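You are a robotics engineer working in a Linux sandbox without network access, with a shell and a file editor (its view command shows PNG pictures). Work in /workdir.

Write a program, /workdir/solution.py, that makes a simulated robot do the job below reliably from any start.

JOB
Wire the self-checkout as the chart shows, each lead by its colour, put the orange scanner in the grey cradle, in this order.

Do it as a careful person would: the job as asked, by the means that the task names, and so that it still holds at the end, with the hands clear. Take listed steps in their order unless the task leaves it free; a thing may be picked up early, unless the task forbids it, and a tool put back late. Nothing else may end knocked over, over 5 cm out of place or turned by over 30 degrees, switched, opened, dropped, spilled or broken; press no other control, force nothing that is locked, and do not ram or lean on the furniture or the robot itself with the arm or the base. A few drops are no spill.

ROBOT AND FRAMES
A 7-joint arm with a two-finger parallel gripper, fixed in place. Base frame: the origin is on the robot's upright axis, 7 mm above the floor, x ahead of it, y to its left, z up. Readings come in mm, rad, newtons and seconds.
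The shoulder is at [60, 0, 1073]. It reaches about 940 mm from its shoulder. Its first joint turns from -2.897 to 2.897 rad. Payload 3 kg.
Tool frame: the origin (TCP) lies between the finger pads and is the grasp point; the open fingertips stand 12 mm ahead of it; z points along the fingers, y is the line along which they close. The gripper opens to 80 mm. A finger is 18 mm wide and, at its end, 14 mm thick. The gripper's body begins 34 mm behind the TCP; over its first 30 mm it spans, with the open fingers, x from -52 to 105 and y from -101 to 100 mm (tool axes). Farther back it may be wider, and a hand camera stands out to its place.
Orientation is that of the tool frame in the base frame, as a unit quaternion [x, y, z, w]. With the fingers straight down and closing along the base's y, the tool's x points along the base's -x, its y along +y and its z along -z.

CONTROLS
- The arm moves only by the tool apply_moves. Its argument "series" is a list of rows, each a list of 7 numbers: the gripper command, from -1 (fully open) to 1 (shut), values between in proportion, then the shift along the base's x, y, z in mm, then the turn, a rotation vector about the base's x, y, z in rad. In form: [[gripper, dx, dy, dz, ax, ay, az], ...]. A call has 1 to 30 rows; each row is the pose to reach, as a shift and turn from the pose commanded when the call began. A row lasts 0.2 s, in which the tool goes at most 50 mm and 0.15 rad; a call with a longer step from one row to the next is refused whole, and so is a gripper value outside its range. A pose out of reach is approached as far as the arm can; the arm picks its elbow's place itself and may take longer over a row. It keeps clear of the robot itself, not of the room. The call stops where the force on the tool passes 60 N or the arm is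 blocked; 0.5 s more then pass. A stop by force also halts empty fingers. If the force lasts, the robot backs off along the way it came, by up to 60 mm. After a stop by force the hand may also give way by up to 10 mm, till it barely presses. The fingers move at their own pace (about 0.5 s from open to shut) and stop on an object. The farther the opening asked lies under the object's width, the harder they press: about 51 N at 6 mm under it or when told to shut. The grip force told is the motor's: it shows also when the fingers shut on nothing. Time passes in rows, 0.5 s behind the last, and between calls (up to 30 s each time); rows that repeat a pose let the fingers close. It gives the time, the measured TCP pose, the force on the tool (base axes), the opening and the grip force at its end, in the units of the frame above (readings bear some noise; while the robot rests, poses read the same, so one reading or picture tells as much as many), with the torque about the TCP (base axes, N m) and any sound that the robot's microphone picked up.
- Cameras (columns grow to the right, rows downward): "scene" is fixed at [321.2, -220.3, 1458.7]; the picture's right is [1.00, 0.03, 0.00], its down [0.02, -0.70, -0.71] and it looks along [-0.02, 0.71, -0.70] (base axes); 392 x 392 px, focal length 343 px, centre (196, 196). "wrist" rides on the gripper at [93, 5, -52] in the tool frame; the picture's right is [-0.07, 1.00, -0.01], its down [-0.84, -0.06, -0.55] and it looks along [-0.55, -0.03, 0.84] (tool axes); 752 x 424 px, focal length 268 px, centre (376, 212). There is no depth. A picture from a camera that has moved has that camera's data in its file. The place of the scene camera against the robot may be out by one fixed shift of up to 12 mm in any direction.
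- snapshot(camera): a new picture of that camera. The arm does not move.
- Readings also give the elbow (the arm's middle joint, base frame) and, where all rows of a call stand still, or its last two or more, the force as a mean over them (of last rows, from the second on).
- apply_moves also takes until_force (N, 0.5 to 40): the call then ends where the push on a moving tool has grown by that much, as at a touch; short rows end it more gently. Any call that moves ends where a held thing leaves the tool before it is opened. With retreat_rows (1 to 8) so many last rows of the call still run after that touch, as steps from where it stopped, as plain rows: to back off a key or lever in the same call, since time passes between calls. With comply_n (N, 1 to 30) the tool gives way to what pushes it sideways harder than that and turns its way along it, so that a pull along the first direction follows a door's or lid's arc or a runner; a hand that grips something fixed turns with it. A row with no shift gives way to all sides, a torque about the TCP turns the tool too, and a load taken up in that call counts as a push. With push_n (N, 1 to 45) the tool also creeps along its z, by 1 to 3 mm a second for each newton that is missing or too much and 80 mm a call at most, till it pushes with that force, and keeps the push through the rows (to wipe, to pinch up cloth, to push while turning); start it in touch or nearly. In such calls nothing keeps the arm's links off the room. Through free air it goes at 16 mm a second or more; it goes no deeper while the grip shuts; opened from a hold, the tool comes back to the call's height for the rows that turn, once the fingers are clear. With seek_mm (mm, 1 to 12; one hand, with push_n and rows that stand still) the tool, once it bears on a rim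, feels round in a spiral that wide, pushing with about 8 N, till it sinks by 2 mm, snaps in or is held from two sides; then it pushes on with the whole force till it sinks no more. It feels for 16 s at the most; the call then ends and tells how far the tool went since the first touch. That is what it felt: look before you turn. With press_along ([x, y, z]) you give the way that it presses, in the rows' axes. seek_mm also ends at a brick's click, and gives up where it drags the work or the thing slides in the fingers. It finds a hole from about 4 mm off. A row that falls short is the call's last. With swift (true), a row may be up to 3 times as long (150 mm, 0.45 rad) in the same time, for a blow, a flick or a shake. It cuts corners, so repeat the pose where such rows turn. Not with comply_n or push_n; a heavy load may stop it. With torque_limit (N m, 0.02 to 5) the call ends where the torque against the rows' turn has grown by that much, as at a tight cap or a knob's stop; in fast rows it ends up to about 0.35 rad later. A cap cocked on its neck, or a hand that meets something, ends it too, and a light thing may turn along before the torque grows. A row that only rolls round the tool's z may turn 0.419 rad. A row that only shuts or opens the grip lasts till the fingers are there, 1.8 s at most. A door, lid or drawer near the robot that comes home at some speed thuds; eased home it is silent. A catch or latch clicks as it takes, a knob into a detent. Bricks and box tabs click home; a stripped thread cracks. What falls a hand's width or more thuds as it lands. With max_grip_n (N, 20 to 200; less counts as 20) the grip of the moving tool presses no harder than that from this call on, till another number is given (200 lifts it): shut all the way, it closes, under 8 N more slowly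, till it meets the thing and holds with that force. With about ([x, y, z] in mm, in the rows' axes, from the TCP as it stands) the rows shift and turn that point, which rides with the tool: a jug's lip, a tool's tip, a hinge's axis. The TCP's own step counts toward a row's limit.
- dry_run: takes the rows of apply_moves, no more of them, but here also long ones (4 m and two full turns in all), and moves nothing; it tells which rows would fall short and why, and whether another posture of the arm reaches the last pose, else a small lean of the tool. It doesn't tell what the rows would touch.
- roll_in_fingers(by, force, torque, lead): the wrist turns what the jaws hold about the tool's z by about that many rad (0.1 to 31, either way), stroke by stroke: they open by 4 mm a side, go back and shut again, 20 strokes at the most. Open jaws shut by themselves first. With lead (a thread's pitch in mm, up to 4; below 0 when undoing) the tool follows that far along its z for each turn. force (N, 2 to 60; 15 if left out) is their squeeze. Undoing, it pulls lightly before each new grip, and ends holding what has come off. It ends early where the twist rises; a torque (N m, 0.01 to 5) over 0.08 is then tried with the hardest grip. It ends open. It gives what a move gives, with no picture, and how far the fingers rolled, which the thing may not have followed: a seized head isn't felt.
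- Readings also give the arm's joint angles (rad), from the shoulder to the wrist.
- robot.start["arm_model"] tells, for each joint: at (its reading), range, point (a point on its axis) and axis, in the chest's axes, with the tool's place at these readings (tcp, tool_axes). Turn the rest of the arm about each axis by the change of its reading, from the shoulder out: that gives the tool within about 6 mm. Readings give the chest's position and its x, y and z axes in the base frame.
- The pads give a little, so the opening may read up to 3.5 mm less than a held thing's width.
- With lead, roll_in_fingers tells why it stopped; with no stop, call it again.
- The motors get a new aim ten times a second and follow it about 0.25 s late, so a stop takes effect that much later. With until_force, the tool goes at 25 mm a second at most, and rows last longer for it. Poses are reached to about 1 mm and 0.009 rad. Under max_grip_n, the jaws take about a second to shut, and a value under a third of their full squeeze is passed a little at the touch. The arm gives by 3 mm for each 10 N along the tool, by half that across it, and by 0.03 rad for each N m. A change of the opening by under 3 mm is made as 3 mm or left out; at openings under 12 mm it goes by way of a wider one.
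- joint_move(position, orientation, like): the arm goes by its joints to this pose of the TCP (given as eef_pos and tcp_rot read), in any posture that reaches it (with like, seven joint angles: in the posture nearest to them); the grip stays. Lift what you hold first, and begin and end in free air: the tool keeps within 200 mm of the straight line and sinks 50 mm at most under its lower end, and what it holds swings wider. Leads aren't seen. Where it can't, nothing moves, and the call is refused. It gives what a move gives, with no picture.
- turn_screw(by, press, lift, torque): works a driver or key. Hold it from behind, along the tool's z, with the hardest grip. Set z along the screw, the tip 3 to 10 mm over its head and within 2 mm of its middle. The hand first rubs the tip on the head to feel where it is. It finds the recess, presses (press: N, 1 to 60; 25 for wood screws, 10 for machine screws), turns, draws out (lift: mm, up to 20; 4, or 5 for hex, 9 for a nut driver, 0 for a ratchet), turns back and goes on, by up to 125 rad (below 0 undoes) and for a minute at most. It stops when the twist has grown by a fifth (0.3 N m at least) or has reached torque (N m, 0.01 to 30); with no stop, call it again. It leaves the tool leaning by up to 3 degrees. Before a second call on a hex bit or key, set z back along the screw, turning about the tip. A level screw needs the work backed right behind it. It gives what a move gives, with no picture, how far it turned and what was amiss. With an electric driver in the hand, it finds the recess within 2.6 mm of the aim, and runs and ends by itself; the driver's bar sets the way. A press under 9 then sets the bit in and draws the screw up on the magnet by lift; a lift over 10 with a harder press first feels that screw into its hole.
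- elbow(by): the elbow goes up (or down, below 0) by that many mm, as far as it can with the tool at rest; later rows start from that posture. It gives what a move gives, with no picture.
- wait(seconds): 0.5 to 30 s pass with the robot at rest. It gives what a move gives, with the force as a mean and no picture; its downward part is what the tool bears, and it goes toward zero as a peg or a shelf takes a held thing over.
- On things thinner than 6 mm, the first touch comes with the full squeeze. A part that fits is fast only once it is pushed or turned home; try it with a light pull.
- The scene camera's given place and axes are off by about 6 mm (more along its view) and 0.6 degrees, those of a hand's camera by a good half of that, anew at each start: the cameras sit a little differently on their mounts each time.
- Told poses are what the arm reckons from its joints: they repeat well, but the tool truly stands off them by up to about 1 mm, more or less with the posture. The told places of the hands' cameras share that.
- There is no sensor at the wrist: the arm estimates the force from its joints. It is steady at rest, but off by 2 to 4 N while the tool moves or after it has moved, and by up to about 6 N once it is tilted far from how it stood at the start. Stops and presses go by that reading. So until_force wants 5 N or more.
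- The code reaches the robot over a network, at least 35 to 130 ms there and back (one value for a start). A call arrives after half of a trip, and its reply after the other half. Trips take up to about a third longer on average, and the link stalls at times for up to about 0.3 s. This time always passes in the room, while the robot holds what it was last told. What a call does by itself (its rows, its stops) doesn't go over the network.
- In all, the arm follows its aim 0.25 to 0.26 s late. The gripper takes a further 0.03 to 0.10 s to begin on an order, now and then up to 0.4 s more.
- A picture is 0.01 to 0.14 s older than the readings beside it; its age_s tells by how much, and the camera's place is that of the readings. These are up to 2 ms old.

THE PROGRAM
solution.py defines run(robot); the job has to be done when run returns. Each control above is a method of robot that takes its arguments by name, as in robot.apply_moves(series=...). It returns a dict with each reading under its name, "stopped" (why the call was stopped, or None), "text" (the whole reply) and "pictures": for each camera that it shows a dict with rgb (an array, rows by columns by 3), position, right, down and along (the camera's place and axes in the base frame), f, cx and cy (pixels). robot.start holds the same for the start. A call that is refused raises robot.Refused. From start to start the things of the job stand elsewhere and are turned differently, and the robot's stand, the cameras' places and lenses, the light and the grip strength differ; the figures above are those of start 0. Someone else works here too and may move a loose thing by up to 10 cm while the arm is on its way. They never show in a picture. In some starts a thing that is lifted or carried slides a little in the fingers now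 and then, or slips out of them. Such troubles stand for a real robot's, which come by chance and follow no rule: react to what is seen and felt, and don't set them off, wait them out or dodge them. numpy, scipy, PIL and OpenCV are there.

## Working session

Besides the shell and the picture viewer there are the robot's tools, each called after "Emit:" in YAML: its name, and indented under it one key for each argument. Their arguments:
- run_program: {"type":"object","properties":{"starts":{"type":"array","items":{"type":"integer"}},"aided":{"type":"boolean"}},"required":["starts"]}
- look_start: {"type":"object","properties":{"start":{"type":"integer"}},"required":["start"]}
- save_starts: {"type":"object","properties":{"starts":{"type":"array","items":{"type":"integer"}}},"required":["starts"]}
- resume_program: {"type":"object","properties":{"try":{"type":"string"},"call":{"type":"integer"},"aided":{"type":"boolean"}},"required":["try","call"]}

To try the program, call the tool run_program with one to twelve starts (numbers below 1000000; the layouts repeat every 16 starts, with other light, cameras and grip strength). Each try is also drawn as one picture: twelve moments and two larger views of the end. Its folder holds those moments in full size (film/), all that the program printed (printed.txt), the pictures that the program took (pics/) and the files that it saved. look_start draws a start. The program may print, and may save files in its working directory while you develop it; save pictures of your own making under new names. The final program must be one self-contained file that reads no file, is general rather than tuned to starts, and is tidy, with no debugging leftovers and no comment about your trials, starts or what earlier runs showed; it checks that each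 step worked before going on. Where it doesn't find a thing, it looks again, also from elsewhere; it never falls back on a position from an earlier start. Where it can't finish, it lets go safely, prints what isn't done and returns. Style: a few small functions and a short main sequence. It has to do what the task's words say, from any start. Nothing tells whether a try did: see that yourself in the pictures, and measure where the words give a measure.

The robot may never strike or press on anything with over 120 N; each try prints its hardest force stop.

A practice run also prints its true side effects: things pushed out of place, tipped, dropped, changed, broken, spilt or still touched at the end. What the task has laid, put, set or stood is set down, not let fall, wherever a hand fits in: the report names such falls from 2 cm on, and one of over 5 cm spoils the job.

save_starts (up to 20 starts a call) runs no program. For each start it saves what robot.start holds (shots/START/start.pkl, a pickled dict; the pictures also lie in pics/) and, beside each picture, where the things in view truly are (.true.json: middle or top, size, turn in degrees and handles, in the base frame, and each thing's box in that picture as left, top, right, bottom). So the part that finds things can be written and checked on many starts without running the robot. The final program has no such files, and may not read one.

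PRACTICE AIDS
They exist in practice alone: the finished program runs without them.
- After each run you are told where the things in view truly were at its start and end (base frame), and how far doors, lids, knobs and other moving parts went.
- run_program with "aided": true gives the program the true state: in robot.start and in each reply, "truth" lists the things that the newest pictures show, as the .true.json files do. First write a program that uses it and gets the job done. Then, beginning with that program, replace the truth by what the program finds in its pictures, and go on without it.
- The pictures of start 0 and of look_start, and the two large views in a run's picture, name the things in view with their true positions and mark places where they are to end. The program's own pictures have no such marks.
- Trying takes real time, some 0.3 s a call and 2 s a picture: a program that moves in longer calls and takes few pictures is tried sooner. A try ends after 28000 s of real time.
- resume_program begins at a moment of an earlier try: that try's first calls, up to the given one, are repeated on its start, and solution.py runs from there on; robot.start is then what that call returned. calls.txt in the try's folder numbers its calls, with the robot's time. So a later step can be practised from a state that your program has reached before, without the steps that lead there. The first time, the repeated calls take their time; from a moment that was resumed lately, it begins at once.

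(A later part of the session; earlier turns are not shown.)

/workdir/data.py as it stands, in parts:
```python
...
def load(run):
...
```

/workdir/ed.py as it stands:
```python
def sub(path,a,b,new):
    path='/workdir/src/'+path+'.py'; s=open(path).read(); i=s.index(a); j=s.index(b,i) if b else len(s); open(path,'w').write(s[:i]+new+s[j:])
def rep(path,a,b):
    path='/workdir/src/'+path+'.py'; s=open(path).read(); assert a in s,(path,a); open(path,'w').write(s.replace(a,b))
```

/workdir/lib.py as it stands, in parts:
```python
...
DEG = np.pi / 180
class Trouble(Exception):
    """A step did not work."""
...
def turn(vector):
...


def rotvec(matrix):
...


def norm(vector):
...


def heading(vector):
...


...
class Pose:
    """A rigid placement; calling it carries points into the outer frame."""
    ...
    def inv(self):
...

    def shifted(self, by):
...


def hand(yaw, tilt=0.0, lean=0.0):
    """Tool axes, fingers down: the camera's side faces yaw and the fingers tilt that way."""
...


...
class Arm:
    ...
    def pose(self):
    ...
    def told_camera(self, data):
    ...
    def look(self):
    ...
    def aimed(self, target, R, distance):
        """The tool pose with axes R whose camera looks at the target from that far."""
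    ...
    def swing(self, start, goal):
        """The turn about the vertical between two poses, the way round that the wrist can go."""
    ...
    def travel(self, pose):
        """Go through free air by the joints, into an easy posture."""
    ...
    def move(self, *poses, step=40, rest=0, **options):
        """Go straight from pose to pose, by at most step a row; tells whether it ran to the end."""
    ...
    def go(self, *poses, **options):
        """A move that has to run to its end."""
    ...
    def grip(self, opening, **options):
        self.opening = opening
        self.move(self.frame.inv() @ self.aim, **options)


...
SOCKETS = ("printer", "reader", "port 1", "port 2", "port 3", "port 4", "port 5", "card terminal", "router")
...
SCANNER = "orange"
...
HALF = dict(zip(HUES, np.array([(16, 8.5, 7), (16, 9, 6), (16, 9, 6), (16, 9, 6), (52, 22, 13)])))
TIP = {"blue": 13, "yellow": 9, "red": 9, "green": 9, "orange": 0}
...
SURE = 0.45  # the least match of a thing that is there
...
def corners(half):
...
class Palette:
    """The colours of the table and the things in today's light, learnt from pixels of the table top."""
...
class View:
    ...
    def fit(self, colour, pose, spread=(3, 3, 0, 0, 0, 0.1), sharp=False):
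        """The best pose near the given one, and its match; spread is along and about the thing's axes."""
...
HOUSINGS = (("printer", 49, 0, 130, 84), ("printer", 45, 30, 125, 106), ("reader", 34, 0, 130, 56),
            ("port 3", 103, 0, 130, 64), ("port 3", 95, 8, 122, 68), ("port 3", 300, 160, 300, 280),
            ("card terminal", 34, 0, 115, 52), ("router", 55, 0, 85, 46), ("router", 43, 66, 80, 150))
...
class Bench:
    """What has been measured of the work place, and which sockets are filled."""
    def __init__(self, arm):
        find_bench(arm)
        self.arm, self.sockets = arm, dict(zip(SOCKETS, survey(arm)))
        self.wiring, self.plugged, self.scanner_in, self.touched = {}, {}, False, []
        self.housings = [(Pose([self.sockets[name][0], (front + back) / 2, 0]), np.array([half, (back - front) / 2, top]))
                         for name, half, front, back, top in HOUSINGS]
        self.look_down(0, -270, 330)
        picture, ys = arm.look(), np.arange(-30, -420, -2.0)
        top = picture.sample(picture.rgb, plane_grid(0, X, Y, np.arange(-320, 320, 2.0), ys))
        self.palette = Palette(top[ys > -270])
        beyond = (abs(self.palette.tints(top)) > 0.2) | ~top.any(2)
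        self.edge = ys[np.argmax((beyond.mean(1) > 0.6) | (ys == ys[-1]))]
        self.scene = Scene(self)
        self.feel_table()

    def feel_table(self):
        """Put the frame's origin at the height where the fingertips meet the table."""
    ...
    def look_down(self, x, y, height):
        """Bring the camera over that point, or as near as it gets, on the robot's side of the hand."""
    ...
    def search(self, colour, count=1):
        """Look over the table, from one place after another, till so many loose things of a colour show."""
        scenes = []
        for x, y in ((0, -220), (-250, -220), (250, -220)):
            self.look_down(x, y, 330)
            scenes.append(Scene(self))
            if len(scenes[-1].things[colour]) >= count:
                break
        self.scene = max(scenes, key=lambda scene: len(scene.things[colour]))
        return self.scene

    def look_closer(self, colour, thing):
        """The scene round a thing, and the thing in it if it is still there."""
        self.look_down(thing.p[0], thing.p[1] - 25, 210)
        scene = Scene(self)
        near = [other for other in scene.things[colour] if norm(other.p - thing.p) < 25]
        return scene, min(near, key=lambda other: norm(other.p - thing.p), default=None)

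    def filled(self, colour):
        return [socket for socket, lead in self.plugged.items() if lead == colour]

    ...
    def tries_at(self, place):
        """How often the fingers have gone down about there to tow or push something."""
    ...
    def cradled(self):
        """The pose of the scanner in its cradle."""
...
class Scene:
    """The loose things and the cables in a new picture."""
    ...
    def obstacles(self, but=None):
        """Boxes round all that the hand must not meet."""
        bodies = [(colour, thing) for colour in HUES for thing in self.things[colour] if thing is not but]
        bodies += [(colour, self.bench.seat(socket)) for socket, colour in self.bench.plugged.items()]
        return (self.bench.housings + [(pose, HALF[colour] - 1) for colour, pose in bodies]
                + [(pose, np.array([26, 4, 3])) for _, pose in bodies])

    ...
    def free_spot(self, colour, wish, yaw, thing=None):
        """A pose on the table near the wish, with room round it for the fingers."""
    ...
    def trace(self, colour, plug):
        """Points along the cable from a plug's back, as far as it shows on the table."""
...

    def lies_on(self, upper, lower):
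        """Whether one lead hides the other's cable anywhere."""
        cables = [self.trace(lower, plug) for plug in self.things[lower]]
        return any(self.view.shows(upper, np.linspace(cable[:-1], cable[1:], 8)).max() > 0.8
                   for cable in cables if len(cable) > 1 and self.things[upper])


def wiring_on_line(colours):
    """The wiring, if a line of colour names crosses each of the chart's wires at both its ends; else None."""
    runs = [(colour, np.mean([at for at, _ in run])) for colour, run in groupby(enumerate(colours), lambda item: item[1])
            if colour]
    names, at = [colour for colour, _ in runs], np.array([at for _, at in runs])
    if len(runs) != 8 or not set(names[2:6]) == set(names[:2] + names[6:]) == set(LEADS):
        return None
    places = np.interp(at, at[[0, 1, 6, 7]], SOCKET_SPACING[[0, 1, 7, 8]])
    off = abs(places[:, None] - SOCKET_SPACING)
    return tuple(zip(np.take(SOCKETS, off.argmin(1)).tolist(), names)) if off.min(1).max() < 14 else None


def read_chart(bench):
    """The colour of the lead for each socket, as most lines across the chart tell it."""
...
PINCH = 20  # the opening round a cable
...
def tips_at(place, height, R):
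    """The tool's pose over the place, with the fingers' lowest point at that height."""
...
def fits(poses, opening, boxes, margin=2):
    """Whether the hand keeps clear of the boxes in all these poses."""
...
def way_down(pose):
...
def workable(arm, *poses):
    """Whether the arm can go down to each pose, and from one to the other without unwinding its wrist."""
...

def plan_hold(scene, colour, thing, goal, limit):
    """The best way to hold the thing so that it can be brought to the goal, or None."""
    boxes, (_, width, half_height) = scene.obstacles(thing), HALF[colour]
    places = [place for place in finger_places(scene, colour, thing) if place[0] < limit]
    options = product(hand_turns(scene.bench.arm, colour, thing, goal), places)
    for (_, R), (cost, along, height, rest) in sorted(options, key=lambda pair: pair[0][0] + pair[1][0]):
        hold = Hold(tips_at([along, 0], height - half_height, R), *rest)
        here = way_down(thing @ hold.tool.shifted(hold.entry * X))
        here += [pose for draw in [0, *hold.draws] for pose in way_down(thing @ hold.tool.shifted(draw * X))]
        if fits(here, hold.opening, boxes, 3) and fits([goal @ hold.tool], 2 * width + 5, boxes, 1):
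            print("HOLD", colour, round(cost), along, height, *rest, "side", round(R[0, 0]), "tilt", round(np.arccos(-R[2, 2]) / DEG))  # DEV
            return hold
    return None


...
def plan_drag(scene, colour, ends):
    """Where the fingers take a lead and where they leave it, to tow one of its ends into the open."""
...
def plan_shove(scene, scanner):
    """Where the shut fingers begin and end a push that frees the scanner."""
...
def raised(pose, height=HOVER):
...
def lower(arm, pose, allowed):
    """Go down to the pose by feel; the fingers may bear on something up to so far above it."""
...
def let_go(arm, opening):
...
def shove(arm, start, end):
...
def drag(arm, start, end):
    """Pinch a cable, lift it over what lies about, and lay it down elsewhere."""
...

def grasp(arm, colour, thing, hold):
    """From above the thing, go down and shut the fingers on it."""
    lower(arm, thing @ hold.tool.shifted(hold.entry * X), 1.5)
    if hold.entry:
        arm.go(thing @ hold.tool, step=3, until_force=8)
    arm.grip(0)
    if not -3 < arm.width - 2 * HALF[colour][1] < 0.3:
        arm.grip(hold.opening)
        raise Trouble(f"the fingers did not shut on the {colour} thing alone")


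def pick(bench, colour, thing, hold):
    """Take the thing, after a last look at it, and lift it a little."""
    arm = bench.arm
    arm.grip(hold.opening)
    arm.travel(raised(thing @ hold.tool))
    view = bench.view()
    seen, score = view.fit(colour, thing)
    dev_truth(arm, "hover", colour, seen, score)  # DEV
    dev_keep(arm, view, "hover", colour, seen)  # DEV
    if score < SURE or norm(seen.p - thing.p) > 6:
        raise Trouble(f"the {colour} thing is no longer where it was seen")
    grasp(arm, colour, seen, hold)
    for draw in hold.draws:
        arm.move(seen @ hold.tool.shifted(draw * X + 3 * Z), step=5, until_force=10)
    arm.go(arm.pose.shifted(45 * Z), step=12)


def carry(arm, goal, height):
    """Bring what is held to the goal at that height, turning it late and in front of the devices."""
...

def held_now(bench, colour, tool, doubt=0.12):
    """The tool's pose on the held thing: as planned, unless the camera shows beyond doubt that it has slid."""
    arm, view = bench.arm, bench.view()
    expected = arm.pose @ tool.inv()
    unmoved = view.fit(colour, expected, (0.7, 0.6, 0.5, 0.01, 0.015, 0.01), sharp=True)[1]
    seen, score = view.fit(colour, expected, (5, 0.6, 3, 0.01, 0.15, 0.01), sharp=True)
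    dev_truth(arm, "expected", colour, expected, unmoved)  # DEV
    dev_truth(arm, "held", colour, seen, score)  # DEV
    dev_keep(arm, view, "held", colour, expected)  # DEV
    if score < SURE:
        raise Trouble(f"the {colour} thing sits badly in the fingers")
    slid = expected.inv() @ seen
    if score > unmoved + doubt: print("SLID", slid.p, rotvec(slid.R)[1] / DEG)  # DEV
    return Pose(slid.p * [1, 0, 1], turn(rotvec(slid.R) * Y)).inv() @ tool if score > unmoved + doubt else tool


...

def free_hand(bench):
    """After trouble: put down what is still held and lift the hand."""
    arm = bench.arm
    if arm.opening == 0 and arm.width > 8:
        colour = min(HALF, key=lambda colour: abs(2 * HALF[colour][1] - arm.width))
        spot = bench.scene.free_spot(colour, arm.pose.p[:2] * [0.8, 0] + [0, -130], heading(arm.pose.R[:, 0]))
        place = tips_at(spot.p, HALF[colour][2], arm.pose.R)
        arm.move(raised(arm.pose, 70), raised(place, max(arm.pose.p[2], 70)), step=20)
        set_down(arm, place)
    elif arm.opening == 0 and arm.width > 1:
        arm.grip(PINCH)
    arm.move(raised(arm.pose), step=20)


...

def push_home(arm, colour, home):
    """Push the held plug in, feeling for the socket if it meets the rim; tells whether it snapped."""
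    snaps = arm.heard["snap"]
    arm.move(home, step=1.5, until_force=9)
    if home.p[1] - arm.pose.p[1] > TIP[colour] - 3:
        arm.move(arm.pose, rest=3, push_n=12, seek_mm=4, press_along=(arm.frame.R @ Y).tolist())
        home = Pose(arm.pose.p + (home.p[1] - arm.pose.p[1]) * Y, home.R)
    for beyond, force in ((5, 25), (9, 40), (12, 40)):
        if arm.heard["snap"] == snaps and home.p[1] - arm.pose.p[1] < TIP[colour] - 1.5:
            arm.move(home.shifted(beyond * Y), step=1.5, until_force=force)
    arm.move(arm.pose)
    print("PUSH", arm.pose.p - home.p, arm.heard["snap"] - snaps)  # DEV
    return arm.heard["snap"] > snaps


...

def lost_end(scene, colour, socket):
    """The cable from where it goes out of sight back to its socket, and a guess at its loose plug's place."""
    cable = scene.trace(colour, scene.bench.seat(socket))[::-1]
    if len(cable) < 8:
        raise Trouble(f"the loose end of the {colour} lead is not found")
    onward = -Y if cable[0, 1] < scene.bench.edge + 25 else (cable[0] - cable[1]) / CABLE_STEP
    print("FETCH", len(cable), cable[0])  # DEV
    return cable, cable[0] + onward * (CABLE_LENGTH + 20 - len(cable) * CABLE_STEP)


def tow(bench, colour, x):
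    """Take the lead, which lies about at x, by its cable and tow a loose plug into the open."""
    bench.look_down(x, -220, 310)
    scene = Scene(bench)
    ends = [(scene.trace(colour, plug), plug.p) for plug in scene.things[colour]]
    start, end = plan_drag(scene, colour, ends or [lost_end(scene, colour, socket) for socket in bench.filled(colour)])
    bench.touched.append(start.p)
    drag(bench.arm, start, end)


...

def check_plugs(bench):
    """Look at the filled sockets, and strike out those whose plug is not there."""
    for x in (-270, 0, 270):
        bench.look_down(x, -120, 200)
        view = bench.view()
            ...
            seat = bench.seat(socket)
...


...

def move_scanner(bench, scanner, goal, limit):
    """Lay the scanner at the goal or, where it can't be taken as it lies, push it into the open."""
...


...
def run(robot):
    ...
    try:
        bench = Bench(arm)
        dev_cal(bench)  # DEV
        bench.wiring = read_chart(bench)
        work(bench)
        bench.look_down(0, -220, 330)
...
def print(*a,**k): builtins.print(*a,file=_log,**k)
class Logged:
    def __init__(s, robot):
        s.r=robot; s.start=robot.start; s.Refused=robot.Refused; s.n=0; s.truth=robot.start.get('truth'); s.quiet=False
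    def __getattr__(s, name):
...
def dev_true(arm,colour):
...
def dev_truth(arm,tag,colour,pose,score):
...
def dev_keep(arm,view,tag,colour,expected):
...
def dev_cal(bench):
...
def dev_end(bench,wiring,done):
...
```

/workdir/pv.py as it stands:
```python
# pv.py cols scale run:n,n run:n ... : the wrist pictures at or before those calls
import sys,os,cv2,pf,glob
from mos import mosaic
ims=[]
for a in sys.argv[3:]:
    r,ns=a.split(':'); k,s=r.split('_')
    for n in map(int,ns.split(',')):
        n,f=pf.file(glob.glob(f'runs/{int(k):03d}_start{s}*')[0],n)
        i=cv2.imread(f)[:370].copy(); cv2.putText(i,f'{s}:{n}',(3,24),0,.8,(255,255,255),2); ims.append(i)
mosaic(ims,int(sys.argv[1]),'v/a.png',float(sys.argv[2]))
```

```bash
cd /workdir && cat > e1.py <<'E'
from ed import *
sub('g_act','def held_now','def free_hand','''def held_now(bench, colour, tool):
    """The tool's pose on the held thing, which may have slid; the surer the camera is of that, the more it counts."""
    arm, view, sharp = bench.arm, bench.view(), colour != SCANNER
    expected = arm.pose @ tool.inv()
    unmoved = view.fit(colour, expected, (0.7, 0.6, 0.5, 0.01, 0.015, 0.01), sharp)[1]
    seen, score = view.fit(colour, expected, (6, 0.6, 3, 0.01, 0.15 if sharp else 0.05, 0.01), sharp)
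    dev_truth(arm, "expected", colour, expected, unmoved)  # DEV
    dev_truth(arm, "held", colour, seen, score)  # DEV
    dev_keep(arm, view, "held", colour, expected)  # DEV
    if score < SURE:
        raise Trouble(f"the {colour} thing sits badly in the fingers")
    slid, trust = expected.inv() @ seen, np.interp(score - unmoved, (0.02, 0.18), (0, 1))
    if trust > 0.3: print("SLID", slid.p * trust, rotvec(slid.R)[1] / DEG * trust)  # DEV
    return Pose(trust * slid.p * [1, 0, 1], turn(trust * rotvec(slid.R) * Y)).inv() @ tool


def set_down(arm, place):
    """Lower what is held till it stands and let it go; tells whether the tool got down to the place."""
    if arm.move(place.shifted(18 * Z), step=20):
        arm.move(place.shifted(-9 * Z), step=2, until_force=6)
    print("SETDOWN", arm.pose.p - place.p)  # DEV
    above = arm.pose.p[2] - place.p[2]
    let_go(arm, arm.width + 10)
    return above < 4.5


''')
sub('g_act','def grasp','def pick','''def roll_flat(bench, plug):
    """Turn a plug that lies on its side on to a face, by twisting its cable's sleeve twice."""
    arm, sleeve, boxes = bench.arm, plug(-28 * X + 3 * Z), bench.scene.obstacles(plug)
    for lean, tilt, side in product((22, 15), (0, 15), (0, np.pi)):
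        way = (-1) ** len(bench.touched)
        turns = [hand(heading(plug.R[:, 0]) + side, tilt * DEG, way * part * lean * DEG) for part in (-1, 0, 1)]
        stroke = [Pose(sleeve - 9 * R[:, 2] + up * Z, R) for R, up in zip(turns, (2, 3, 4))]
        if fits(way_down(stroke[0]) + way_down(stroke[2]), PINCH, boxes) and workable(arm, *stroke):
            print("ROLL", lean, tilt, side)  # DEV
            arm.grip(16)
            arm.travel(raised(stroke[0]))
            lower(arm, stroke[0], 3)
            for _ in range(2):
                arm.go(stroke[0], until_force=8)
                arm.grip(0)
                arm.move(*stroke, until_force=10)
                arm.grip(16)
            return let_go(arm, PINCH)


def grasp(bench, colour, thing, hold):
    """From above the thing, go down and shut the fingers on it, gently at first."""
    arm = bench.arm
    lower(arm, thing @ hold.tool.shifted(hold.entry * X), 1.5)
    if hold.entry:
        arm.go(thing @ hold.tool, step=3, until_force=8)
    shut, (_, across, upright) = arm.grip(0, max_grip_n=20), arm.width - 2 * HALF[colour]
    if shut and -2 < across < 0.3 and arm.grip(0, max_grip_n=200):
        return
    print("WIDTH", arm.width * 10)  # DEV
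    arm.grip(hold.opening, max_grip_n=200)
    let_go(arm, hold.opening)
    if colour != SCANNER and -2 < upright < 0.3:
        roll_flat(bench, thing)
    raise Trouble(f"the fingers did not shut squarely on the {colour} thing")


''')
rep('g_act','''    grasp(arm, colour, seen, hold)
''','''    grasp(bench, colour, seen, hold)
''')
rep('g_act','''    arm = bench.arm
    arm.grip(hold.opening)
''','''    arm = bench.arm
    bench.touched.append(thing.p)
    arm.grip(hold.opening)
''')
rep('g_act','''    arm.go(arm.pose.shifted(45 * Z), step=12)
''','''    arm.go(arm.pose.shifted(35 * Z), step=12)
    if arm.width < 8:
        raise Trouble(f"the {colour} thing has slipped out")
''')
sub('g_act','def push_home','def lost_end','''def push_home(arm, colour, seat, tool):
    """Push the held plug in: feel for the socket if it meets the rim, rock it if it sticks. Tells whether it snapped."""
    snaps, home, inward = arm.heard["snap"], seat @ tool, (arm.frame.R @ Y).tolist()

    def sticks():
        return arm.heard["snap"] == snaps and -3 < home.p[1] - arm.pose.p[1] < TIP[colour] - 1.5

    arm.move(home, step=1.5, until_force=9)
    if home.p[1] - arm.pose.p[1] > TIP[colour] - 3:
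        arm.move(arm.pose, rest=3, push_n=12, seek_mm=4, press_along=inward)
        home = Pose(arm.pose.p + (home.p[1] - arm.pose.p[1]) * Y, home.R)
    if sticks():
        arm.move(home.shifted(6 * Y), step=1.5, until_force=32)
    for force, angle in ((45, 0), (30, 6), (45, 3)):
        if sticks():
            mouth = Pose(seat(HALF[colour][0] * X))
            rocked = [mouth @ Pose(R=turn(way * angle * DEG * X)) @ mouth.inv() @ arm.pose for way in (0.5, 1, 0, -1, -0.5, 0)]
            arm.move(*rocked, push_n=force, press_along=inward)
            print("ROCK", force, arm.pose.p - home.p)  # DEV
    arm.move(arm.pose)
    print("PUSH", arm.pose.p - home.p, arm.heard["snap"] - snaps)  # DEV
    return arm.heard["snap"] > snaps


def plug_in(bench, colour, planned, socket):
    arm, seat = bench.arm, bench.seat(socket)
    carry(arm, (seat @ planned).shifted(30 * Z - 40 * Y), min(80 + 0.15 * norm(seat.p - arm.pose.p), 140))
    for _ in range(2):
        tool = held_now(bench, colour, planned)
        if not fits([seat @ tool], 2 * HALF[colour][1], bench.housings, -1):
            break
        ready = (seat @ tool).shifted(-(TIP[colour] + 4) * Y)
        arm.go(ready.shifted(14 * Z - 4 * Y), step=20)
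        arm.go(ready, step=4, until_force=8)
        if push_home(arm, colour, seat, tool):
            bench.plugged[socket] = colour
            return let_go(arm, 2 * HALF[colour][1] + 5)
        arm.move(arm.pose.shifted(-20 * Y), arm.pose.shifted(20 * Z - 35 * Y), step=3, until_force=35)
    raise Trouble(f"the {colour} plug did not snap into the {socket}")


def plugs_in_turn(bench, plugs, sockets):
    """Pairs of plug and socket, those first that keep the lead from crossing itself."""
    left = sum(plug.R[:, 1] for plug in plugs)
    plugs = sorted(plugs, key=lambda plug: -plug.p @ left)
    if len(plugs) == 1:
        sockets = sorted(sockets, key=lambda socket: norm(bench.sockets[socket] - plugs[0].p))
    return sorted(product(plugs, sockets), key=lambda pair: (plugs.index(pair[0]) != sockets.index(pair[1]), -pair[0].p[1]))


''')
sub('g_act','def tow(','def check_plugs','''def tow(bench, colour, plugs):
    """Take a lead by its cable and tow one of these plugs, or else its unseen loose end, into the open."""
    marks = plugs or [bench.seat(socket) for socket in bench.filled(colour)]
    if not marks:
        raise Trouble(f"the {colour} lead is not found")
    bench.look_down(marks[0].p[0], -220, 310)
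    scene = Scene(bench)
    ends = [(scene.trace(colour, plug), plug.p) for plug in plugs] or [lost_end(scene, colour, marks[0])]
    start, end = plan_drag(scene, colour, ends)
    bench.touched.append(start.p)
    drag(bench.arm, start, end)


def wire_step(bench, colour, tries):
    """Plug in one end of a lead or, where neither can be taken as it lies, tow one into the open."""
    empty, stuck = bench.empty(colour), []
    plugs = bench.scene.things[colour][:len(empty)]
    about_to_fall = [plug for plug in plugs if plug.p[1] < bench.edge + 50 and tries < 3]
    for plug, socket in plugs_in_turn(bench, plugs, empty):
        if plug not in (about_to_fall or plugs):
            continue
        print("NEXT", colour, plug.p, round(heading(plug.R[:, 0]) / DEG), socket, "t", bench.arm.reading["t"])  # DEV
        if plug := bench.look_closer(colour, plug):
            if hold := plan_hold(bench.scene, colour, plug, bench.seat(socket), tries):
                pick(bench, colour, plug, hold)
                return plug_in(bench, colour, hold.tool, socket)
            stuck.append(plug)
    tow(bench, colour, stuck[:2])


''')
rep('g_act','def lost_end(scene, colour, socket):','def lost_end(scene, colour, seat):')
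rep('g_act','scene.bench.seat(socket))[::-1]','seat)[::-1]')
sub('g_act','def move_scanner','def run','''def move_scanner(bench, scanner, goal, tries):
    """Lay the scanner at the goal and tell whether it sits; where it can't be taken, push it into the open."""
    arm = bench.arm
    if not scanner:
        raise Trouble("the scanner is no longer where it was seen")
    for scanner.R in sorted([scanner.R, scanner.R @ turn(np.pi * Z)], key=lambda R: -R[:, 0] @ goal.R[:, 0]):
        if hold := plan_hold(bench.scene, SCANNER, scanner, goal, tries):
            pick(bench, SCANNER, scanner, hold)
            over = (goal @ hold.tool).shifted(25 * Z)
            carry(arm, raised(over, 65).shifted(min(-90 - over.p[1], 0) * Y), max(arm.pose.p[2], 65))
            place = goal @ held_now(bench, SCANNER, hold.tool)
            arm.go(place.shifted(25 * Z + (arm.pose.p - place.p) * Y), place.shifted(25 * Z), step=20)
            return set_down(arm, place)
    start, end = plan_shove(bench.scene, scanner)
    bench.touched.append(start.p)
    shove(arm, start, end)
    return False


def off_cradle(bench):
    """How far the scanner lies off the middle of its cradle."""
    goal = bench.cradled()
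    bench.arm.travel(bench.arm.aimed(goal.p, hand(90 * DEG, 35 * DEG), 200))
    seen, score = bench.view().fit(SCANNER, goal, (6, 3, 0, 0, 0, 0.1))
    dev_truth(bench.arm, "cradled", SCANNER, seen, score)  # DEV
    print("CRADLE", (seen.p - goal.p)[:2].round(1), round(score, 2))  # DEV
    if score < SURE:
        raise Trouble("the scanner is not found")
    return seen.p - goal.p


def scanner_step(bench, tries):
    """Lay the scanner in its cradle, from the table or from where it sits askew; tells whether it is in."""
    goal = bench.cradled() @ Pose(1.5 * Z, turn(4 * DEG * X))  # the lean keeps the hand off the printer
    loose = bench.scene.things[SCANNER]
    scanner = bench.look_closer(SCANNER, loose[0]) if loose else goal.shifted(off_cradle(bench) + 2 * Z)
    return move_scanner(bench, scanner, goal, tries) and norm(off_cradle(bench)) < 7


# ---------------------------------------------------------------- the job

def undone(bench):
    """The leads that are still to be plugged in, from right to left, and then the scanner."""
    leads = [colour for socket, colour in reversed(bench.wiring.items()) if socket.startswith("port")]
    return [colour for colour in leads if bench.empty(colour)] + [SCANNER] * (not bench.scanner_in)


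def step(bench, colour, tries):
    """One step of the work on a thing; a scanner that lies before the sockets is first laid aside."""
    scene = bench.search(colour, len(bench.empty(colour)) or 1)
    in_the_way = [scanner for scanner in scene.things[SCANNER] if scanner(corners(HALF[SCANNER]))[:, 1].max() > -60]
    if colour == SCANNER:
        bench.scanner_in = scanner_step(bench, tries)
    elif in_the_way and tries < 6:
        aside = scene.free_spot(SCANNER, [0, bench.edge], 0, in_the_way[0])
        move_scanner(bench, bench.look_closer(SCANNER, in_the_way[0]), aside, tries)
    else:
        wire_step(bench, colour, tries)


def work(bench):
    """Do step after step, checking each, till all is done; a lead that resists waits till the others are in."""
    tries = Counter()
    for _ in range(70):
        todo = [colour for colour in undone(bench) if tries[colour] < 16]
        if not todo:
            return
        colour, filled = min(todo, key=lambda colour: (colour == SCANNER, tries[colour] // 10)), len(bench.plugged)
        try:
            step(bench, colour, tries[colour] % 10)
        except Trouble as trouble:
            print("Trying again:", trouble)
            free_hand(bench)
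        tries[colour] += 1
        if len(bench.plugged) > filled:
            tries[colour], bench.touched = 0, []
        if bench.arm.heard.pop("pop", 0) or filled < len(bench.plugged) == len(bench.wiring):
            check_plugs(bench)


''')
sub('e_bench','        """The scene round a thing, and','    def filled','''        """Look anew from just above a thing; gives its pose if it is still there."""
        self.look_down(thing.p[0], thing.p[1] - 25, 210)
        self.scene = Scene(self)
        near = [other for other in self.scene.things[colour] if norm(other.p - thing.p) < 25]
        return min(near, key=lambda other: norm(other.p - thing.p), default=None)

''')
rep('e_bench','''        self.scene = max(scenes,''','''        self.scene = self.overview = max(scenes,''')
rep('e_bench','''        self.scene = Scene(self)
        self.feel_table()''','''        self.scene = self.overview = Scene(self)
        self.feel_table()''')
rep('g_act','spot = bench.scene.free_spot(','spot = bench.overview.free_spot(')
sub('e_bench','    def lies_on','def wiring_on_line','\n')
rep('e_bench','for thing in self.things[colour] if thing is not but]','''for thing in self.things[colour]
                  if not but or norm(thing.p - but.p) > 8]''')
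rep('f_plan','''def plan_hold(scene, colour, thing, goal, limit):
    """The best way to hold the thing so that it can be brought to the goal, or None."""
    boxes, (_, width, half_height) = scene.obstacles(thing), HALF[colour]
''','''def plan_hold(scene, colour, thing, goal, tries):
    """The best way to hold the thing and bring it to the goal, or None; after many tries a poorer way will do."""
    boxes, (_, width, half_height) = scene.obstacles(thing), HALF[colour]
    limit = 35 + 6 * tries - 30 * scene.bench.tries_at(thing.p)
''')
rep('b_arm','''        self.move(self.frame.inv() @ self.aim, **options)''','''        return self.move(self.frame.inv() @ self.aim, **options)''')
rep('g_act','''        bench = Bench(arm)
        dev_cal(bench)  # DEV
        bench.wiring = read_chart(bench)
''','''        if dev_resume(arm): return  # DEV
        bench = Bench(arm)
        dev_cal(bench)  # DEV
        bench.wiring = read_chart(bench)
''')
rep('dev_log','''s.r=robot; s.start=robot.start;''','''s.r=robot; s.start={**(RES['cal'][8] if RES else {}),**{k:v for k,v in robot.start.items() if not RES or k!='pictures'}};''')
rep('dev_log','''class Logged:''','''import os
RES=eval(open('/workdir/resume.txt').read()) if os.path.exists('/workdir/resume.txt') else None
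if RES: RES['cal']=pickle.load(open('/workdir/runs/'+RES['run']+'/cal.pkl','rb'))
def dev_resume(arm):
    if not RES: return
    fp,fR,cp,cR,S,table,hues,edge=RES['cal'][:8]; st=RES['cal'][8]
    arm.mount=Pose(st['eef_pos'],Rotation.from_quat(st['tcp_rot']).as_matrix()).inv()@arm.told_camera(st['pictures']['wrist'])
    arm.frame=Pose(fp,fR); arm.camera_fix=Pose(cp,cR); arm.opening=0 if arm.reading['grip_force']>10 else arm.width
    b=Bench.__new__(Bench); b.arm=arm; b.sockets=S; b.edge=edge; b.touched=[]; b.scanner_in=False
    b.wiring=dict(zip([s for s in SOCKETS if s!='port 3'],'red yellow red yellow green blue green blue'.split()))
    b.plugged={SOCKETS[int(k)]:b.wiring[SOCKETS[int(k)]] for k in RES['in']}
    b.housings=[(Pose([S[name][0],(front+back)/2,0]),np.array([half,(back-front)/2,top])) for name,half,front,back,top in HOUSINGS]
    b.palette=Palette.__new__(Palette); b.palette.table=table; b.palette.hues=hues
    pickle.dump(RES['cal'],open('cal.pkl','wb'))
    for k,c in enumerate(RES.get('steps',[])):
        try: step(b,c,k) if c in undone(b) else 0
        except Trouble as t: print('Trying again:',t); free_hand(b)
    exec(RES.get('code',''),globals(),dict(b=b,arm=arm)); b.look_down(0,-220,330); dev_end(b,b.wiring,b.scanner_in)
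    return True
class Logged:''')
E
python3 e1.py && ./mk && sed -i 's/NEXT|SLID/NEXT|WIDTH|ROCK|SLID/' sm && echo "dict(run='014_start49',steps=['green']*3,**{'in':'23568'})" > resume.txt
```

```text
(no output)
```

Emit:
resume_program:
  try: "014_start49"
  call: 299
  aided: true

```text
start 49: the program ran to its end; ended at 590 s after 63 calls; force stops 2, the hardest at 86 N; side effects: none; picture: runs/015_start49/film.png
truly, at the start (base frame, mm): red lead middle [572.0, 84.0, 743.0]; red plug middle [457.0, 189.0, 745.0], turned 30.0 degrees; red plug middle [505.0, 216.0, 745.0], turned 31.0 degrees; yellow lead middle [231.0, 486.0, 744.0]; yellow plug middle [374.0, 410.0, 745.0], turned -93.0 degrees; yellow plug middle [379.0, 492.0, 745.0], turned -104.0 degrees; green lead middle [165.0, 466.0, 745.0]; green plug middle [208.0, 306.0, 745.0], turned -164.0 degrees; green plug middle [216.0, 358.0, 747.0], turned 170.0 degrees; blue lead middle [502.0, 152.0, 742.0]; blue plug middle [358.0, 210.0, 746.0], turned 58.0 degrees; blue plug middle [387.0, 256.0, 746.0], turned 58.0 degrees; orange scanner middle [542.0, 300.0, 752.0], turned 29.0 degrees; grey cradle top [415.0, 578.0, 785.0], turned -44.0 degrees
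truly, at the end (base frame, mm): red lead middle [509.0, 262.0, 752.0]; red plug middle [396.0, 165.0, 745.0], turned 78.0 degrees; red plug middle [445.0, 436.0, 769.0], turned -43.0 degrees; yellow lead middle [333.0, 337.0, 746.0]; yellow plug middle [474.0, 408.0, 769.0], turned -42.0 degrees; yellow plug middle [411.0, 460.0, 745.0], turned -44.0 degrees; green lead middle [337.0, 335.0, 757.0]; green plug middle [370.0, 255.0, 750.0], turned -162.0 degrees; green plug middle [530.0, 353.0, 769.0], turned -47.0 degrees; blue lead middle [554.0, 184.0, 763.0]; blue plug middle [561.0, 328.0, 769.0], turned -46.0 degrees; blue plug middle [753.0, 144.0, 769.0], turned -44.0 degrees; orange scanner middle [457.0, 293.0, 752.0], turned 8.0 degrees; grey cradle top [415.0, 578.0, 785.0], turned -44.0 degrees
RESULT 5 False
```

```bash
cd /workdir && ./sm runs/015*; grep -v snap runs/015_start49/log.txt | ./lg | cut -c1-140 | sed -n 8,30p; python3 pv.py 3 .66 15_49:4,7,33,36,60,63
```

```text
015_start49 #2 green [37 -187] 63 terminal | H 0 -3 1 30 0 B10 | WIDTH 118 | ROLL 22 0 0 | !#22 a move ended early (stopped in row 4: force on tool changed | #25 green [34 -185] 64 terminal | H 0 -3 1 30 0 B10 | WIDTH 115 | ROLL 22 0 0 | <STOP 60N #42> | !#45 a move ended early (stopped in row 6: force on tool changed | #48 green [34 -182] 64 terminal | DRAG green 4 slack 466 [12 -220] [-48 -13] tilt 0 | RESULT 5 False 590
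   #6 joint t=496.2 p=[34.5 -189.7 100.4] F=[2.1 -2.0 0.6] w=30.4/0.1 0 
  ~hover green at [40.0 -183.7 6.0] pitch 0.0 score 0.62 true-off [-6.4 0.7 3.9] dyaw -90 tilt 85 h 23
   #8 apply t=497.4 p=[38.4 -186.3 40.9] F=[1.4 -2.1 1.3] w=30.4/0.1 2 
   #9 apply t=499.8 p=[38.3 -186.4 14.7] F=[-0.2 -1.6 1.3] w=30.4/0.1 {'until_force': 7} 9 
   #10 apply t=501.6 p=[38.2 -186.3 14.8] F=[-0.2 -1.6 1.0] w=11.8/18.8 {'max_grip_n': 20} 1 
WIDTH 118.0
   #11 apply t=502.6 p=[38.3 -186.4 14.8] F=[-0.1 -1.5 1.0] w=29.8/0.0 {'max_grip_n': 200} 1 
   #12 apply t=503.4 p=[38.2 -186.3 14.8] F=[-0.2 -1.6 0.9] w=29.8/0.1 1 
   #13 apply t=505.0 p=[38.0 -186.7 99.9] F=[1.4 -1.9 -0.2] w=29.8/0.1 5 
ROLL 22 0 0
   #14 apply t=506.1 p=[38.0 -186.4 99.9] F=[1.7 -2.0 -0.3] w=15.8/0.2 1 
   #15 joint t=512.3 p=[29.9 -210.2 100.2] F=[0.6 -2.5 0.6] w=15.8/0.1 0 
   #16 apply t=513.3 p=[30.1 -209.6 45.3] F=[1.4 -2.2 1.4] w=15.8/0.1 2 
   #17 apply t=515.7 p=[29.3 -210.0 19.8] F=[1.3 -2.4 1.3] w=15.8/0.4 {'until_force': 7} 9 
   #18 apply t=516.5 p=[29.4 -209.9 19.9] F=[1.1 -2.5 1.0] w=15.8/0.3 {'until_force': 8} 1 
   #19 apply t=517.8 p=[29.9 -209.6 22.1] F=[-2.1 -0.7 11.0] w=12.4/45.7 1 
   #20 apply t=520.1 p=[23.9 -207.0 23.8] F=[0.5 -2.1 0.6] w=10.8/38.9 {'until_force': 10} 7  stopped in row 7:  changed by as much as was a
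   #21 apply t=521.1 p=[23.4 -206.5 24.5] F=[-0.2 -1.3 3.6] w=16.1/0.5 1 
   #22 apply t=522.5 p=[25.0 -208.6 24.2] F=[1.3 -2.6 2.2] w=16.1/0.1 {'until_force': 8} 6  stopped in row 4:  changed by as much as was ask
Trying again: a move ended early (stopped in row 4:  changed by as much as was asked
   #23 apply t=523.9 p=[24.7 -209.7 102.6] F=[-0.4 -1.2 0.0] w=16.1/0.1 4 
   #24 joint t=529.0 p=[-0.7 -146.2 258.0] F=[1.1 -1.0 0.5] w=16.1/0.1 0 
  scene y(-122,-21,89/87) r(72,-246,-148/92) g(34,-185,64/61) o(27,-111,142/81)
```

View /workdir/v/a.png

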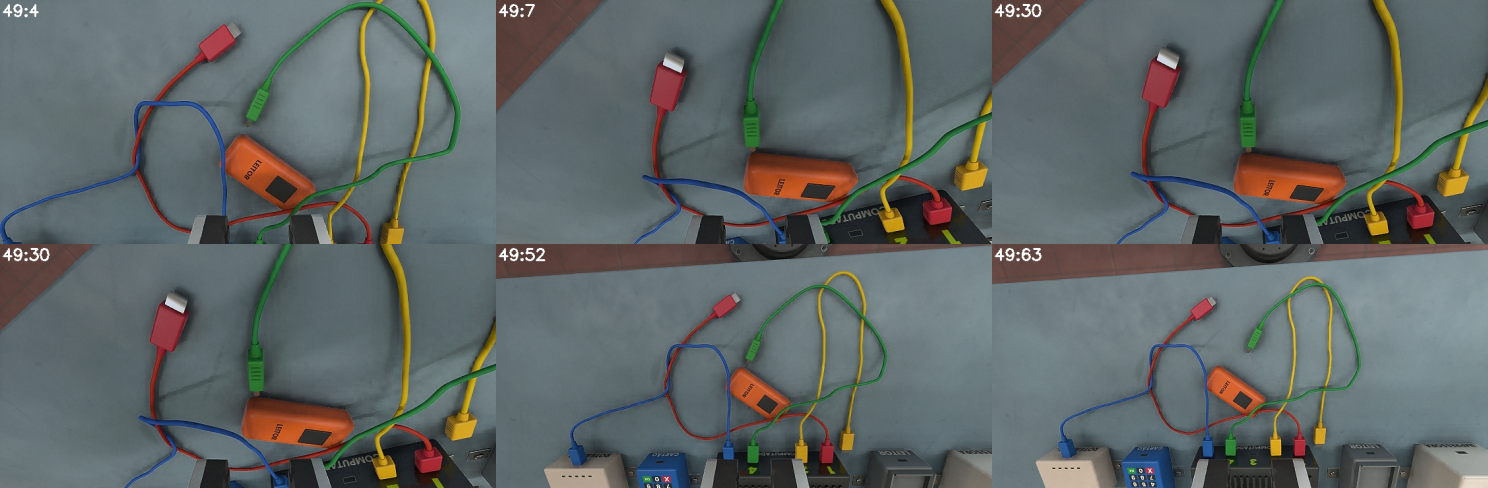

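```bash
cd /workdir && python3 - <<'E'
from ed import *
rep('g_act','plug(-28 * X + 3 * Z)','plug(-37 * X + 3 * Z)')
rep('g_act','''                arm.move(*stroke, until_force=10)
                arm.grip(16)
''','''                arm.move(*stroke, until_force=10)
                arm.look()  # DEV
                arm.grip(16)
                arm.look()  # DEV
''')
E
./mk; echo "dict(run='014_start49',steps=['green']*2,**{'in':'23568'})" > resume.txt
```

```text
(no output)
```

Emit:
resume_program:
  try: "014_start49"
  call: 299
  aided: true

```text
start 49: the program ran to its end; ended at 543 s after 42 calls; force stops 0; side effects: none; picture: runs/016_start49/film.png
truly, at the start (base frame, mm): red lead middle [572.0, 84.0, 743.0]; red plug middle [457.0, 189.0, 745.0], turned 30.0 degrees; red plug middle [505.0, 216.0, 745.0], turned 31.0 degrees; yellow lead middle [231.0, 486.0, 744.0]; yellow plug middle [374.0, 410.0, 745.0], turned -93.0 degrees; yellow plug middle [379.0, 492.0, 745.0], turned -104.0 degrees; green lead middle [165.0, 466.0, 745.0]; green plug middle [208.0, 306.0, 745.0], turned -164.0 degrees; green plug middle [216.0, 358.0, 747.0], turned 170.0 degrees; blue lead middle [502.0, 152.0, 742.0]; blue plug middle [358.0, 210.0, 746.0], turned 58.0 degrees; blue plug middle [387.0, 256.0, 746.0], turned 58.0 degrees; orange scanner middle [542.0, 300.0, 752.0], turned 29.0 degrees; grey cradle top [415.0, 578.0, 785.0], turned -44.0 degrees
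truly, at the end (base frame, mm): red lead middle [509.0, 262.0, 751.0]; red plug middle [396.0, 165.0, 745.0], turned 78.0 degrees; red plug middle [445.0, 436.0, 769.0], turned -43.0 degrees; yellow lead middle [332.0, 337.0, 746.0]; yellow plug middle [474.0, 408.0, 769.0], turned -42.0 degrees; yellow plug middle [411.0, 460.0, 745.0], turned -44.0 degrees; green lead middle [349.0, 316.0, 757.0]; green plug middle [411.0, 225.0, 749.0], turned -166.0 degrees; green plug middle [530.0, 353.0, 769.0], turned -47.0 degrees; blue lead middle [554.0, 184.0, 763.0]; blue plug middle [561.0, 328.0, 769.0], turned -46.0 degrees; blue plug middle [753.0, 144.0, 769.0], turned -44.0 degrees; orange scanner middle [457.0, 293.0, 752.0], turned 8.0 degrees; grey cradle top [415.0, 578.0, 785.0], turned -44.0 degrees
RESULT 5 False
```

```bash
cd /workdir && ./sm runs/016*; grep -v snap runs/016_start49/log.txt | ./lg | cut -c1-100 | sed -n 21,30p; python3 pv.py 4 .5 16_49:21,23,27,29,33,51,53,59
```

```text
016_start49 #2 green [36 -188] 63 terminal | H 0 -3 1 30 0 B10 | WIDTH 118 | ROLL 22 0 0 | !#31 fingers did not shut squarely on green thing | #34 green [43 -191] 58 terminal | H 0 -3 1 30 0 B10 | !#39 green thing is no longer where it was seen | RESULT 5 False 543
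   #17 apply t=515.7 p=[24.6 -217.3 20.0] F=[1.7 -1.9 1.8] w=15.8/0.1 {'until_force': 7} 9 
   #18 apply t=516.5 p=[24.7 -217.4 20.0] F=[2.1 -2.3 1.5] w=15.8/0.0 {'until_force': 8} 1 
   #19 apply t=517.5 p=[24.6 -217.4 19.4] F=[2.4 -1.6 1.7] w=5.0/47.7 1 
   #20 apply t=519.5 p=[18.6 -213.5 21.7] F=[0.3 -1.4 0.5] w=4.3/47.6 {'until_force': 10} 7 
   #22 apply t=520.6 p=[18.1 -213.5 21.6] F=[0.1 -1.3 0.8] w=16.4/0.0 1 
   #24 apply t=522.8 p=[24.7 -217.4 19.9] F=[1.2 -2.4 1.7] w=16.4/0.2 {'until_force': 8} 6 
   #25 apply t=523.7 p=[24.5 -217.4 19.8] F=[1.4 -2.3 1.8] w=5.3/48.1 1 
   #26 apply t=525.8 p=[18.1 -213.8 21.4] F=[0.6 -0.1 0.2] w=5.0/47.8 {'until_force': 10} 7 
   #28 apply t=526.9 p=[18.1 -213.8 21.5] F=[0.8 -0.3 0.1] w=16.1/0.0 1 
   #30 apply t=528.0 p=[18.0 -213.9 21.5] F=[0.6 -0.4 0.0] w=20.1/0.0 1 
```

View /workdir/v/a.png

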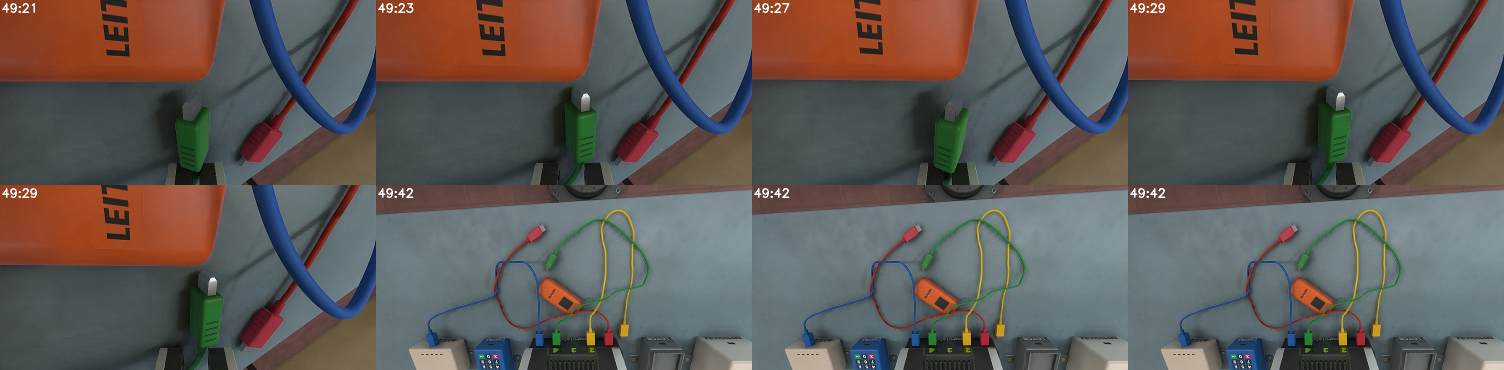

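```bash
cd /workdir && cat > resume.txt <<'E'
dict(run='014_start49',**{'in':'23568'},code='''
def get(b,tag):
    b.look_down(30,-215,200); b.arm.look(); T=[t for t in dev_true(b.arm,'green') if t[0].p[1]<-60]; p,t=T[0]
    print('ROLL',tag,p.p,t['yaw'],t['tilt'],t['foot_top_z'][1]-t['foot_top_z'][0]); s=Scene(b).things['green'][0]
    return Pose(p.p*[1,1,0],s.R)
for way in (1,-1,-1,1):
    p=get(b,'x'); arm.grip(0); R=hand(heading(p.R[:,0])+np.pi)
    s=tips_at(p(-way*23*Y),13,R); arm.travel(raised(s)); lower(arm,s,3)
    arm.move(s.shifted(p.R@[0,way*3,0]),s.shifted(p.R@[0,way*9,2]),s.shifted(p.R@[0,way*16,3]),s.shifted(p.R@[0,way*24,3]),s.shifted(p.R@[0,way*34,0]),step=2,until_force=8); arm.look()
    arm.move(raised(arm.pose))
get(b,'end')
''')
E
```

```text
(no output)
```

Emit:
resume_program:
  try: "014_start49"
  call: 299
  aided: true

```text
start 49: the program ran to its end; ended at 550 s after 45 calls; force stops 0; side effects: none; picture: runs/017_start49/film.png
truly, at the start (base frame, mm): red lead middle [572.0, 84.0, 743.0]; red plug middle [457.0, 189.0, 745.0], turned 30.0 degrees; red plug middle [505.0, 216.0, 745.0], turned 31.0 degrees; yellow lead middle [231.0, 486.0, 744.0]; yellow plug middle [374.0, 410.0, 745.0], turned -93.0 degrees; yellow plug middle [379.0, 492.0, 745.0], turned -104.0 degrees; green lead middle [165.0, 466.0, 745.0]; green plug middle [208.0, 306.0, 745.0], turned -164.0 degrees; green plug middle [216.0, 358.0, 747.0], turned 170.0 degrees; blue lead middle [502.0, 152.0, 742.0]; blue plug middle [358.0, 210.0, 746.0], turned 58.0 degrees; blue plug middle [387.0, 256.0, 746.0], turned 58.0 degrees; orange scanner middle [542.0, 300.0, 752.0], turned 29.0 degrees; grey cradle top [415.0, 578.0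, 785.0], turned -44.0 degrees
truly, at the end (base frame, mm): red lead middle [509.0, 262.0, 751.0]; red plug middle [396.0, 165.0, 745.0], turned 78.0 degrees; red plug middle [445.0, 436.0, 769.0], turned -43.0 degrees; yellow lead middle [332.0, 337.0, 746.0]; yellow plug middle [474.0, 408.0, 769.0], turned -42.0 degrees; yellow plug middle [411.0, 460.0, 745.0], turned -44.0 degrees; green lead middle [354.0, 323.0, 757.0]; green plug middle [425.0, 233.0, 749.0], turned -170.0 degrees; green plug middle [530.0, 353.0, 769.0], turned -47.0 degrees; blue lead middle [554.0, 184.0, 763.0]; blue plug middle [561.0, 328.0, 769.0], turned -46.0 degrees; blue plug middle [753.0, 144.0, 769.0], turned -44.0 degrees; orange scanner middle [457.0, 293.0, 752.0], turned 8.0 degrees; grey cradle top [415.0, 578.0, 785.0], turned -44.0 degrees
RESULT 5 False
```

```bash
cd /workdir && ./sm runs/017*; grep "until_force': 8" runs/017_start49/log.txt | ./lg | cut -c1-130;  python3 pv.py 5 .4 17_49:$(grep -o '#[0-9]* snap' runs/017_start49/log.txt | tr -d '#a-z ' | awk 'NR%3!=1' | head -9 | paste -sd,)
```

```text
017_start49 ROLL x [36 -189 10] -161 85 23 | ROLL x [10 -171 10] -148 86 22 | ROLL x [40 -181 10] -162 85 22 | ROLL x [66 -202 10] 178 85 23 | ROLL end [47 -177 10] -170 86 22 | RESULT 5 False 550
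   #8 apply t=502.4 p=[26.0 -184.0 25.5] F=[0.7 -1.3 0.9] w=0.0/32.8 {'until_force': 8} 21 
   #18 apply t=516.6 p=[20.5 -173.9 25.3] F=[1.4 -1.4 1.2] w=0.0/32.9 {'until_force': 8} 21 
   #28 apply t=530.3 p=[49.8 -186.7 25.2] F=[0.9 -1.5 1.1] w=0.0/33.1 {'until_force': 8} 21 
   #38 apply t=544.5 p=[58.8 -194.2 25.1] F=[1.3 -1.1 2.0] w=0.0/33.4 {'until_force': 8} 20 
```

View /workdir/v/a.png

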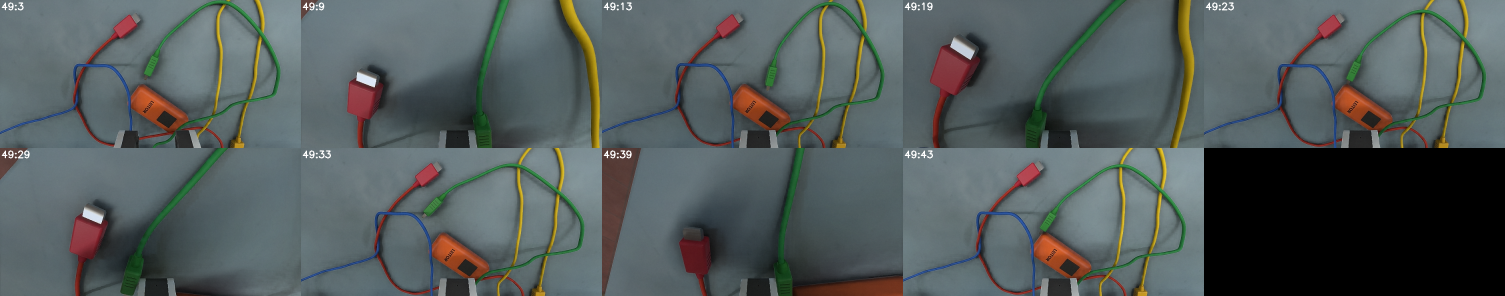

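```bash
cd /workdir && cat > resume.txt <<'E'
dict(run='014_start49',**{'in':'23568'},code='''
def get(b,tag,x=30):
    b.look_down(x,-215,300); b.arm.look(); T=[t for t in dev_true(b.arm,'green') if t[0].p[1]<-60]; p,t=T[0]
    print('ROLL',tag,p.p,t['yaw'],t['tilt'],t['foot_top_z'][1]-t['foot_top_z'][0]); s=Scene(b).things['green'][0]
    return Pose(p.p*[1,1,0],s.R)
p=get(b,'x'); arm.grip(30); s=tips_at(p.p,2,hand(heading(p.R[:,0]))); arm.travel(raised(s)); lower(arm,s,3); arm.grip(0)
e=tips_at([-420,-210],2,hand(200*DEG)); print('ROLL',workable(arm,s,e),arm.swing(s,e)/DEG)
m=Pose((s.p+e.p)/2+50*Z,hand(130*DEG))
arm.move(s.shifted(40*Z),m,e.shifted(20*Z),step=10,until_force=8); set_down(arm,e)
get(b,'end',-250)
''')
E
```

```text
(no output)
```

Emit:
resume_program:
  try: "014_start49"
  call: 299
  aided: true

```text
start 49: the program crashed; ended at 535 s after 17 calls; force stops 0; side effects: sc green lead a is still touched; picture: runs/018_start49/film.png
truly, at the start (base frame, mm): red lead middle [572.0, 84.0, 743.0]; red plug middle [457.0, 189.0, 745.0], turned 30.0 degrees; red plug middle [505.0, 216.0, 745.0], turned 31.0 degrees; yellow lead middle [231.0, 486.0, 744.0]; yellow plug middle [374.0, 410.0, 745.0], turned -93.0 degrees; yellow plug middle [379.0, 492.0, 745.0], turned -104.0 degrees; green lead middle [165.0, 466.0, 745.0]; green plug middle [208.0, 306.0, 745.0], turned -164.0 degrees; green plug middle [216.0, 358.0, 747.0], turned 170.0 degrees; blue lead middle [502.0, 152.0, 742.0]; blue plug middle [358.0, 210.0, 746.0], turned 58.0 degrees; blue plug middle [387.0, 256.0, 746.0], turned 58.0 degrees; orange scanner middle [542.0, 300.0, 752.0], turned 29.0 degrees; grey cradle top [415.0, 578.0, 785.0],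 turned -44.0 degrees
truly, at the end (base frame, mm): red lead middle [509.0, 262.0, 751.0]; red plug middle [396.0, 165.0, 745.0], turned 78.0 degrees; red plug middle [445.0, 436.0, 769.0], turned -43.0 degrees; yellow lead middle [332.0, 337.0, 746.0]; yellow plug middle [474.0, 408.0, 769.0], turned -42.0 degrees; yellow plug middle [411.0, 460.0, 745.0], turned -44.0 degrees; green lead middle [353.0, 452.0, 825.0]; green plug middle [240.0, 469.0, 962.0], turned 145.0 degrees; green plug middle [530.0, 354.0, 768.0], turned -48.0 degrees; blue lead middle [554.0, 184.0, 763.0]; blue plug middle [561.0, 328.0, 769.0], turned -46.0 degrees; orange scanner middle [457.0, 293.0, 752.0], turned 8.0 degrees; grey cradle top [415.0, 578.0, 785.0], turned -44.0 degrees
Traceback (most recent call last):
  File "solution.py", line 1217, in run
    if dev_resume(arm): return  # DEV
       ~~~~~~~~~~^^^^^
  File "solution.py", line 1251, in dev_resume
    exec(RES.get('code',''),globals(),dict(b=b,arm=arm)); b.look_down(0,-220,330); dev_end(b,b.wiring,b.scanner_in)
    ~~~~^^^^^^^^^^^^^^^^^^^^^^^^^^^^^^^^^^^^^^^^^^^^^^^^
  File "<string>", line 10, in <module>
  File "<string>", line 4, in get
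IndexError: list index out of range
```

```bash
cd /workdir && ./sm runs/018*; grep "until_force': 8" runs/018_start49/log.txt | ./lg | cut -c1-130;  python3 pv.py 2 .8 18_49:3,16
```

```text
018_start49 ROLL x [36 -189 10] -161 85 23 | ROLL False -223 | SETDOWN [-1 0 2] | ROLL end [-250 -135 223] 145 99 28
   #9 apply t=513.5 p=[-211.3 -200.4 61.6] F=[1.7 -2.0 0.3] w=11.2/47.6 {'until_force': 8} 30 
   #10 apply t=522.6 p=[-420.5 -210.1 34.3] F=[0.7 -2.2 1.4] w=11.2/47.9 {'until_force': 8} 22 
```

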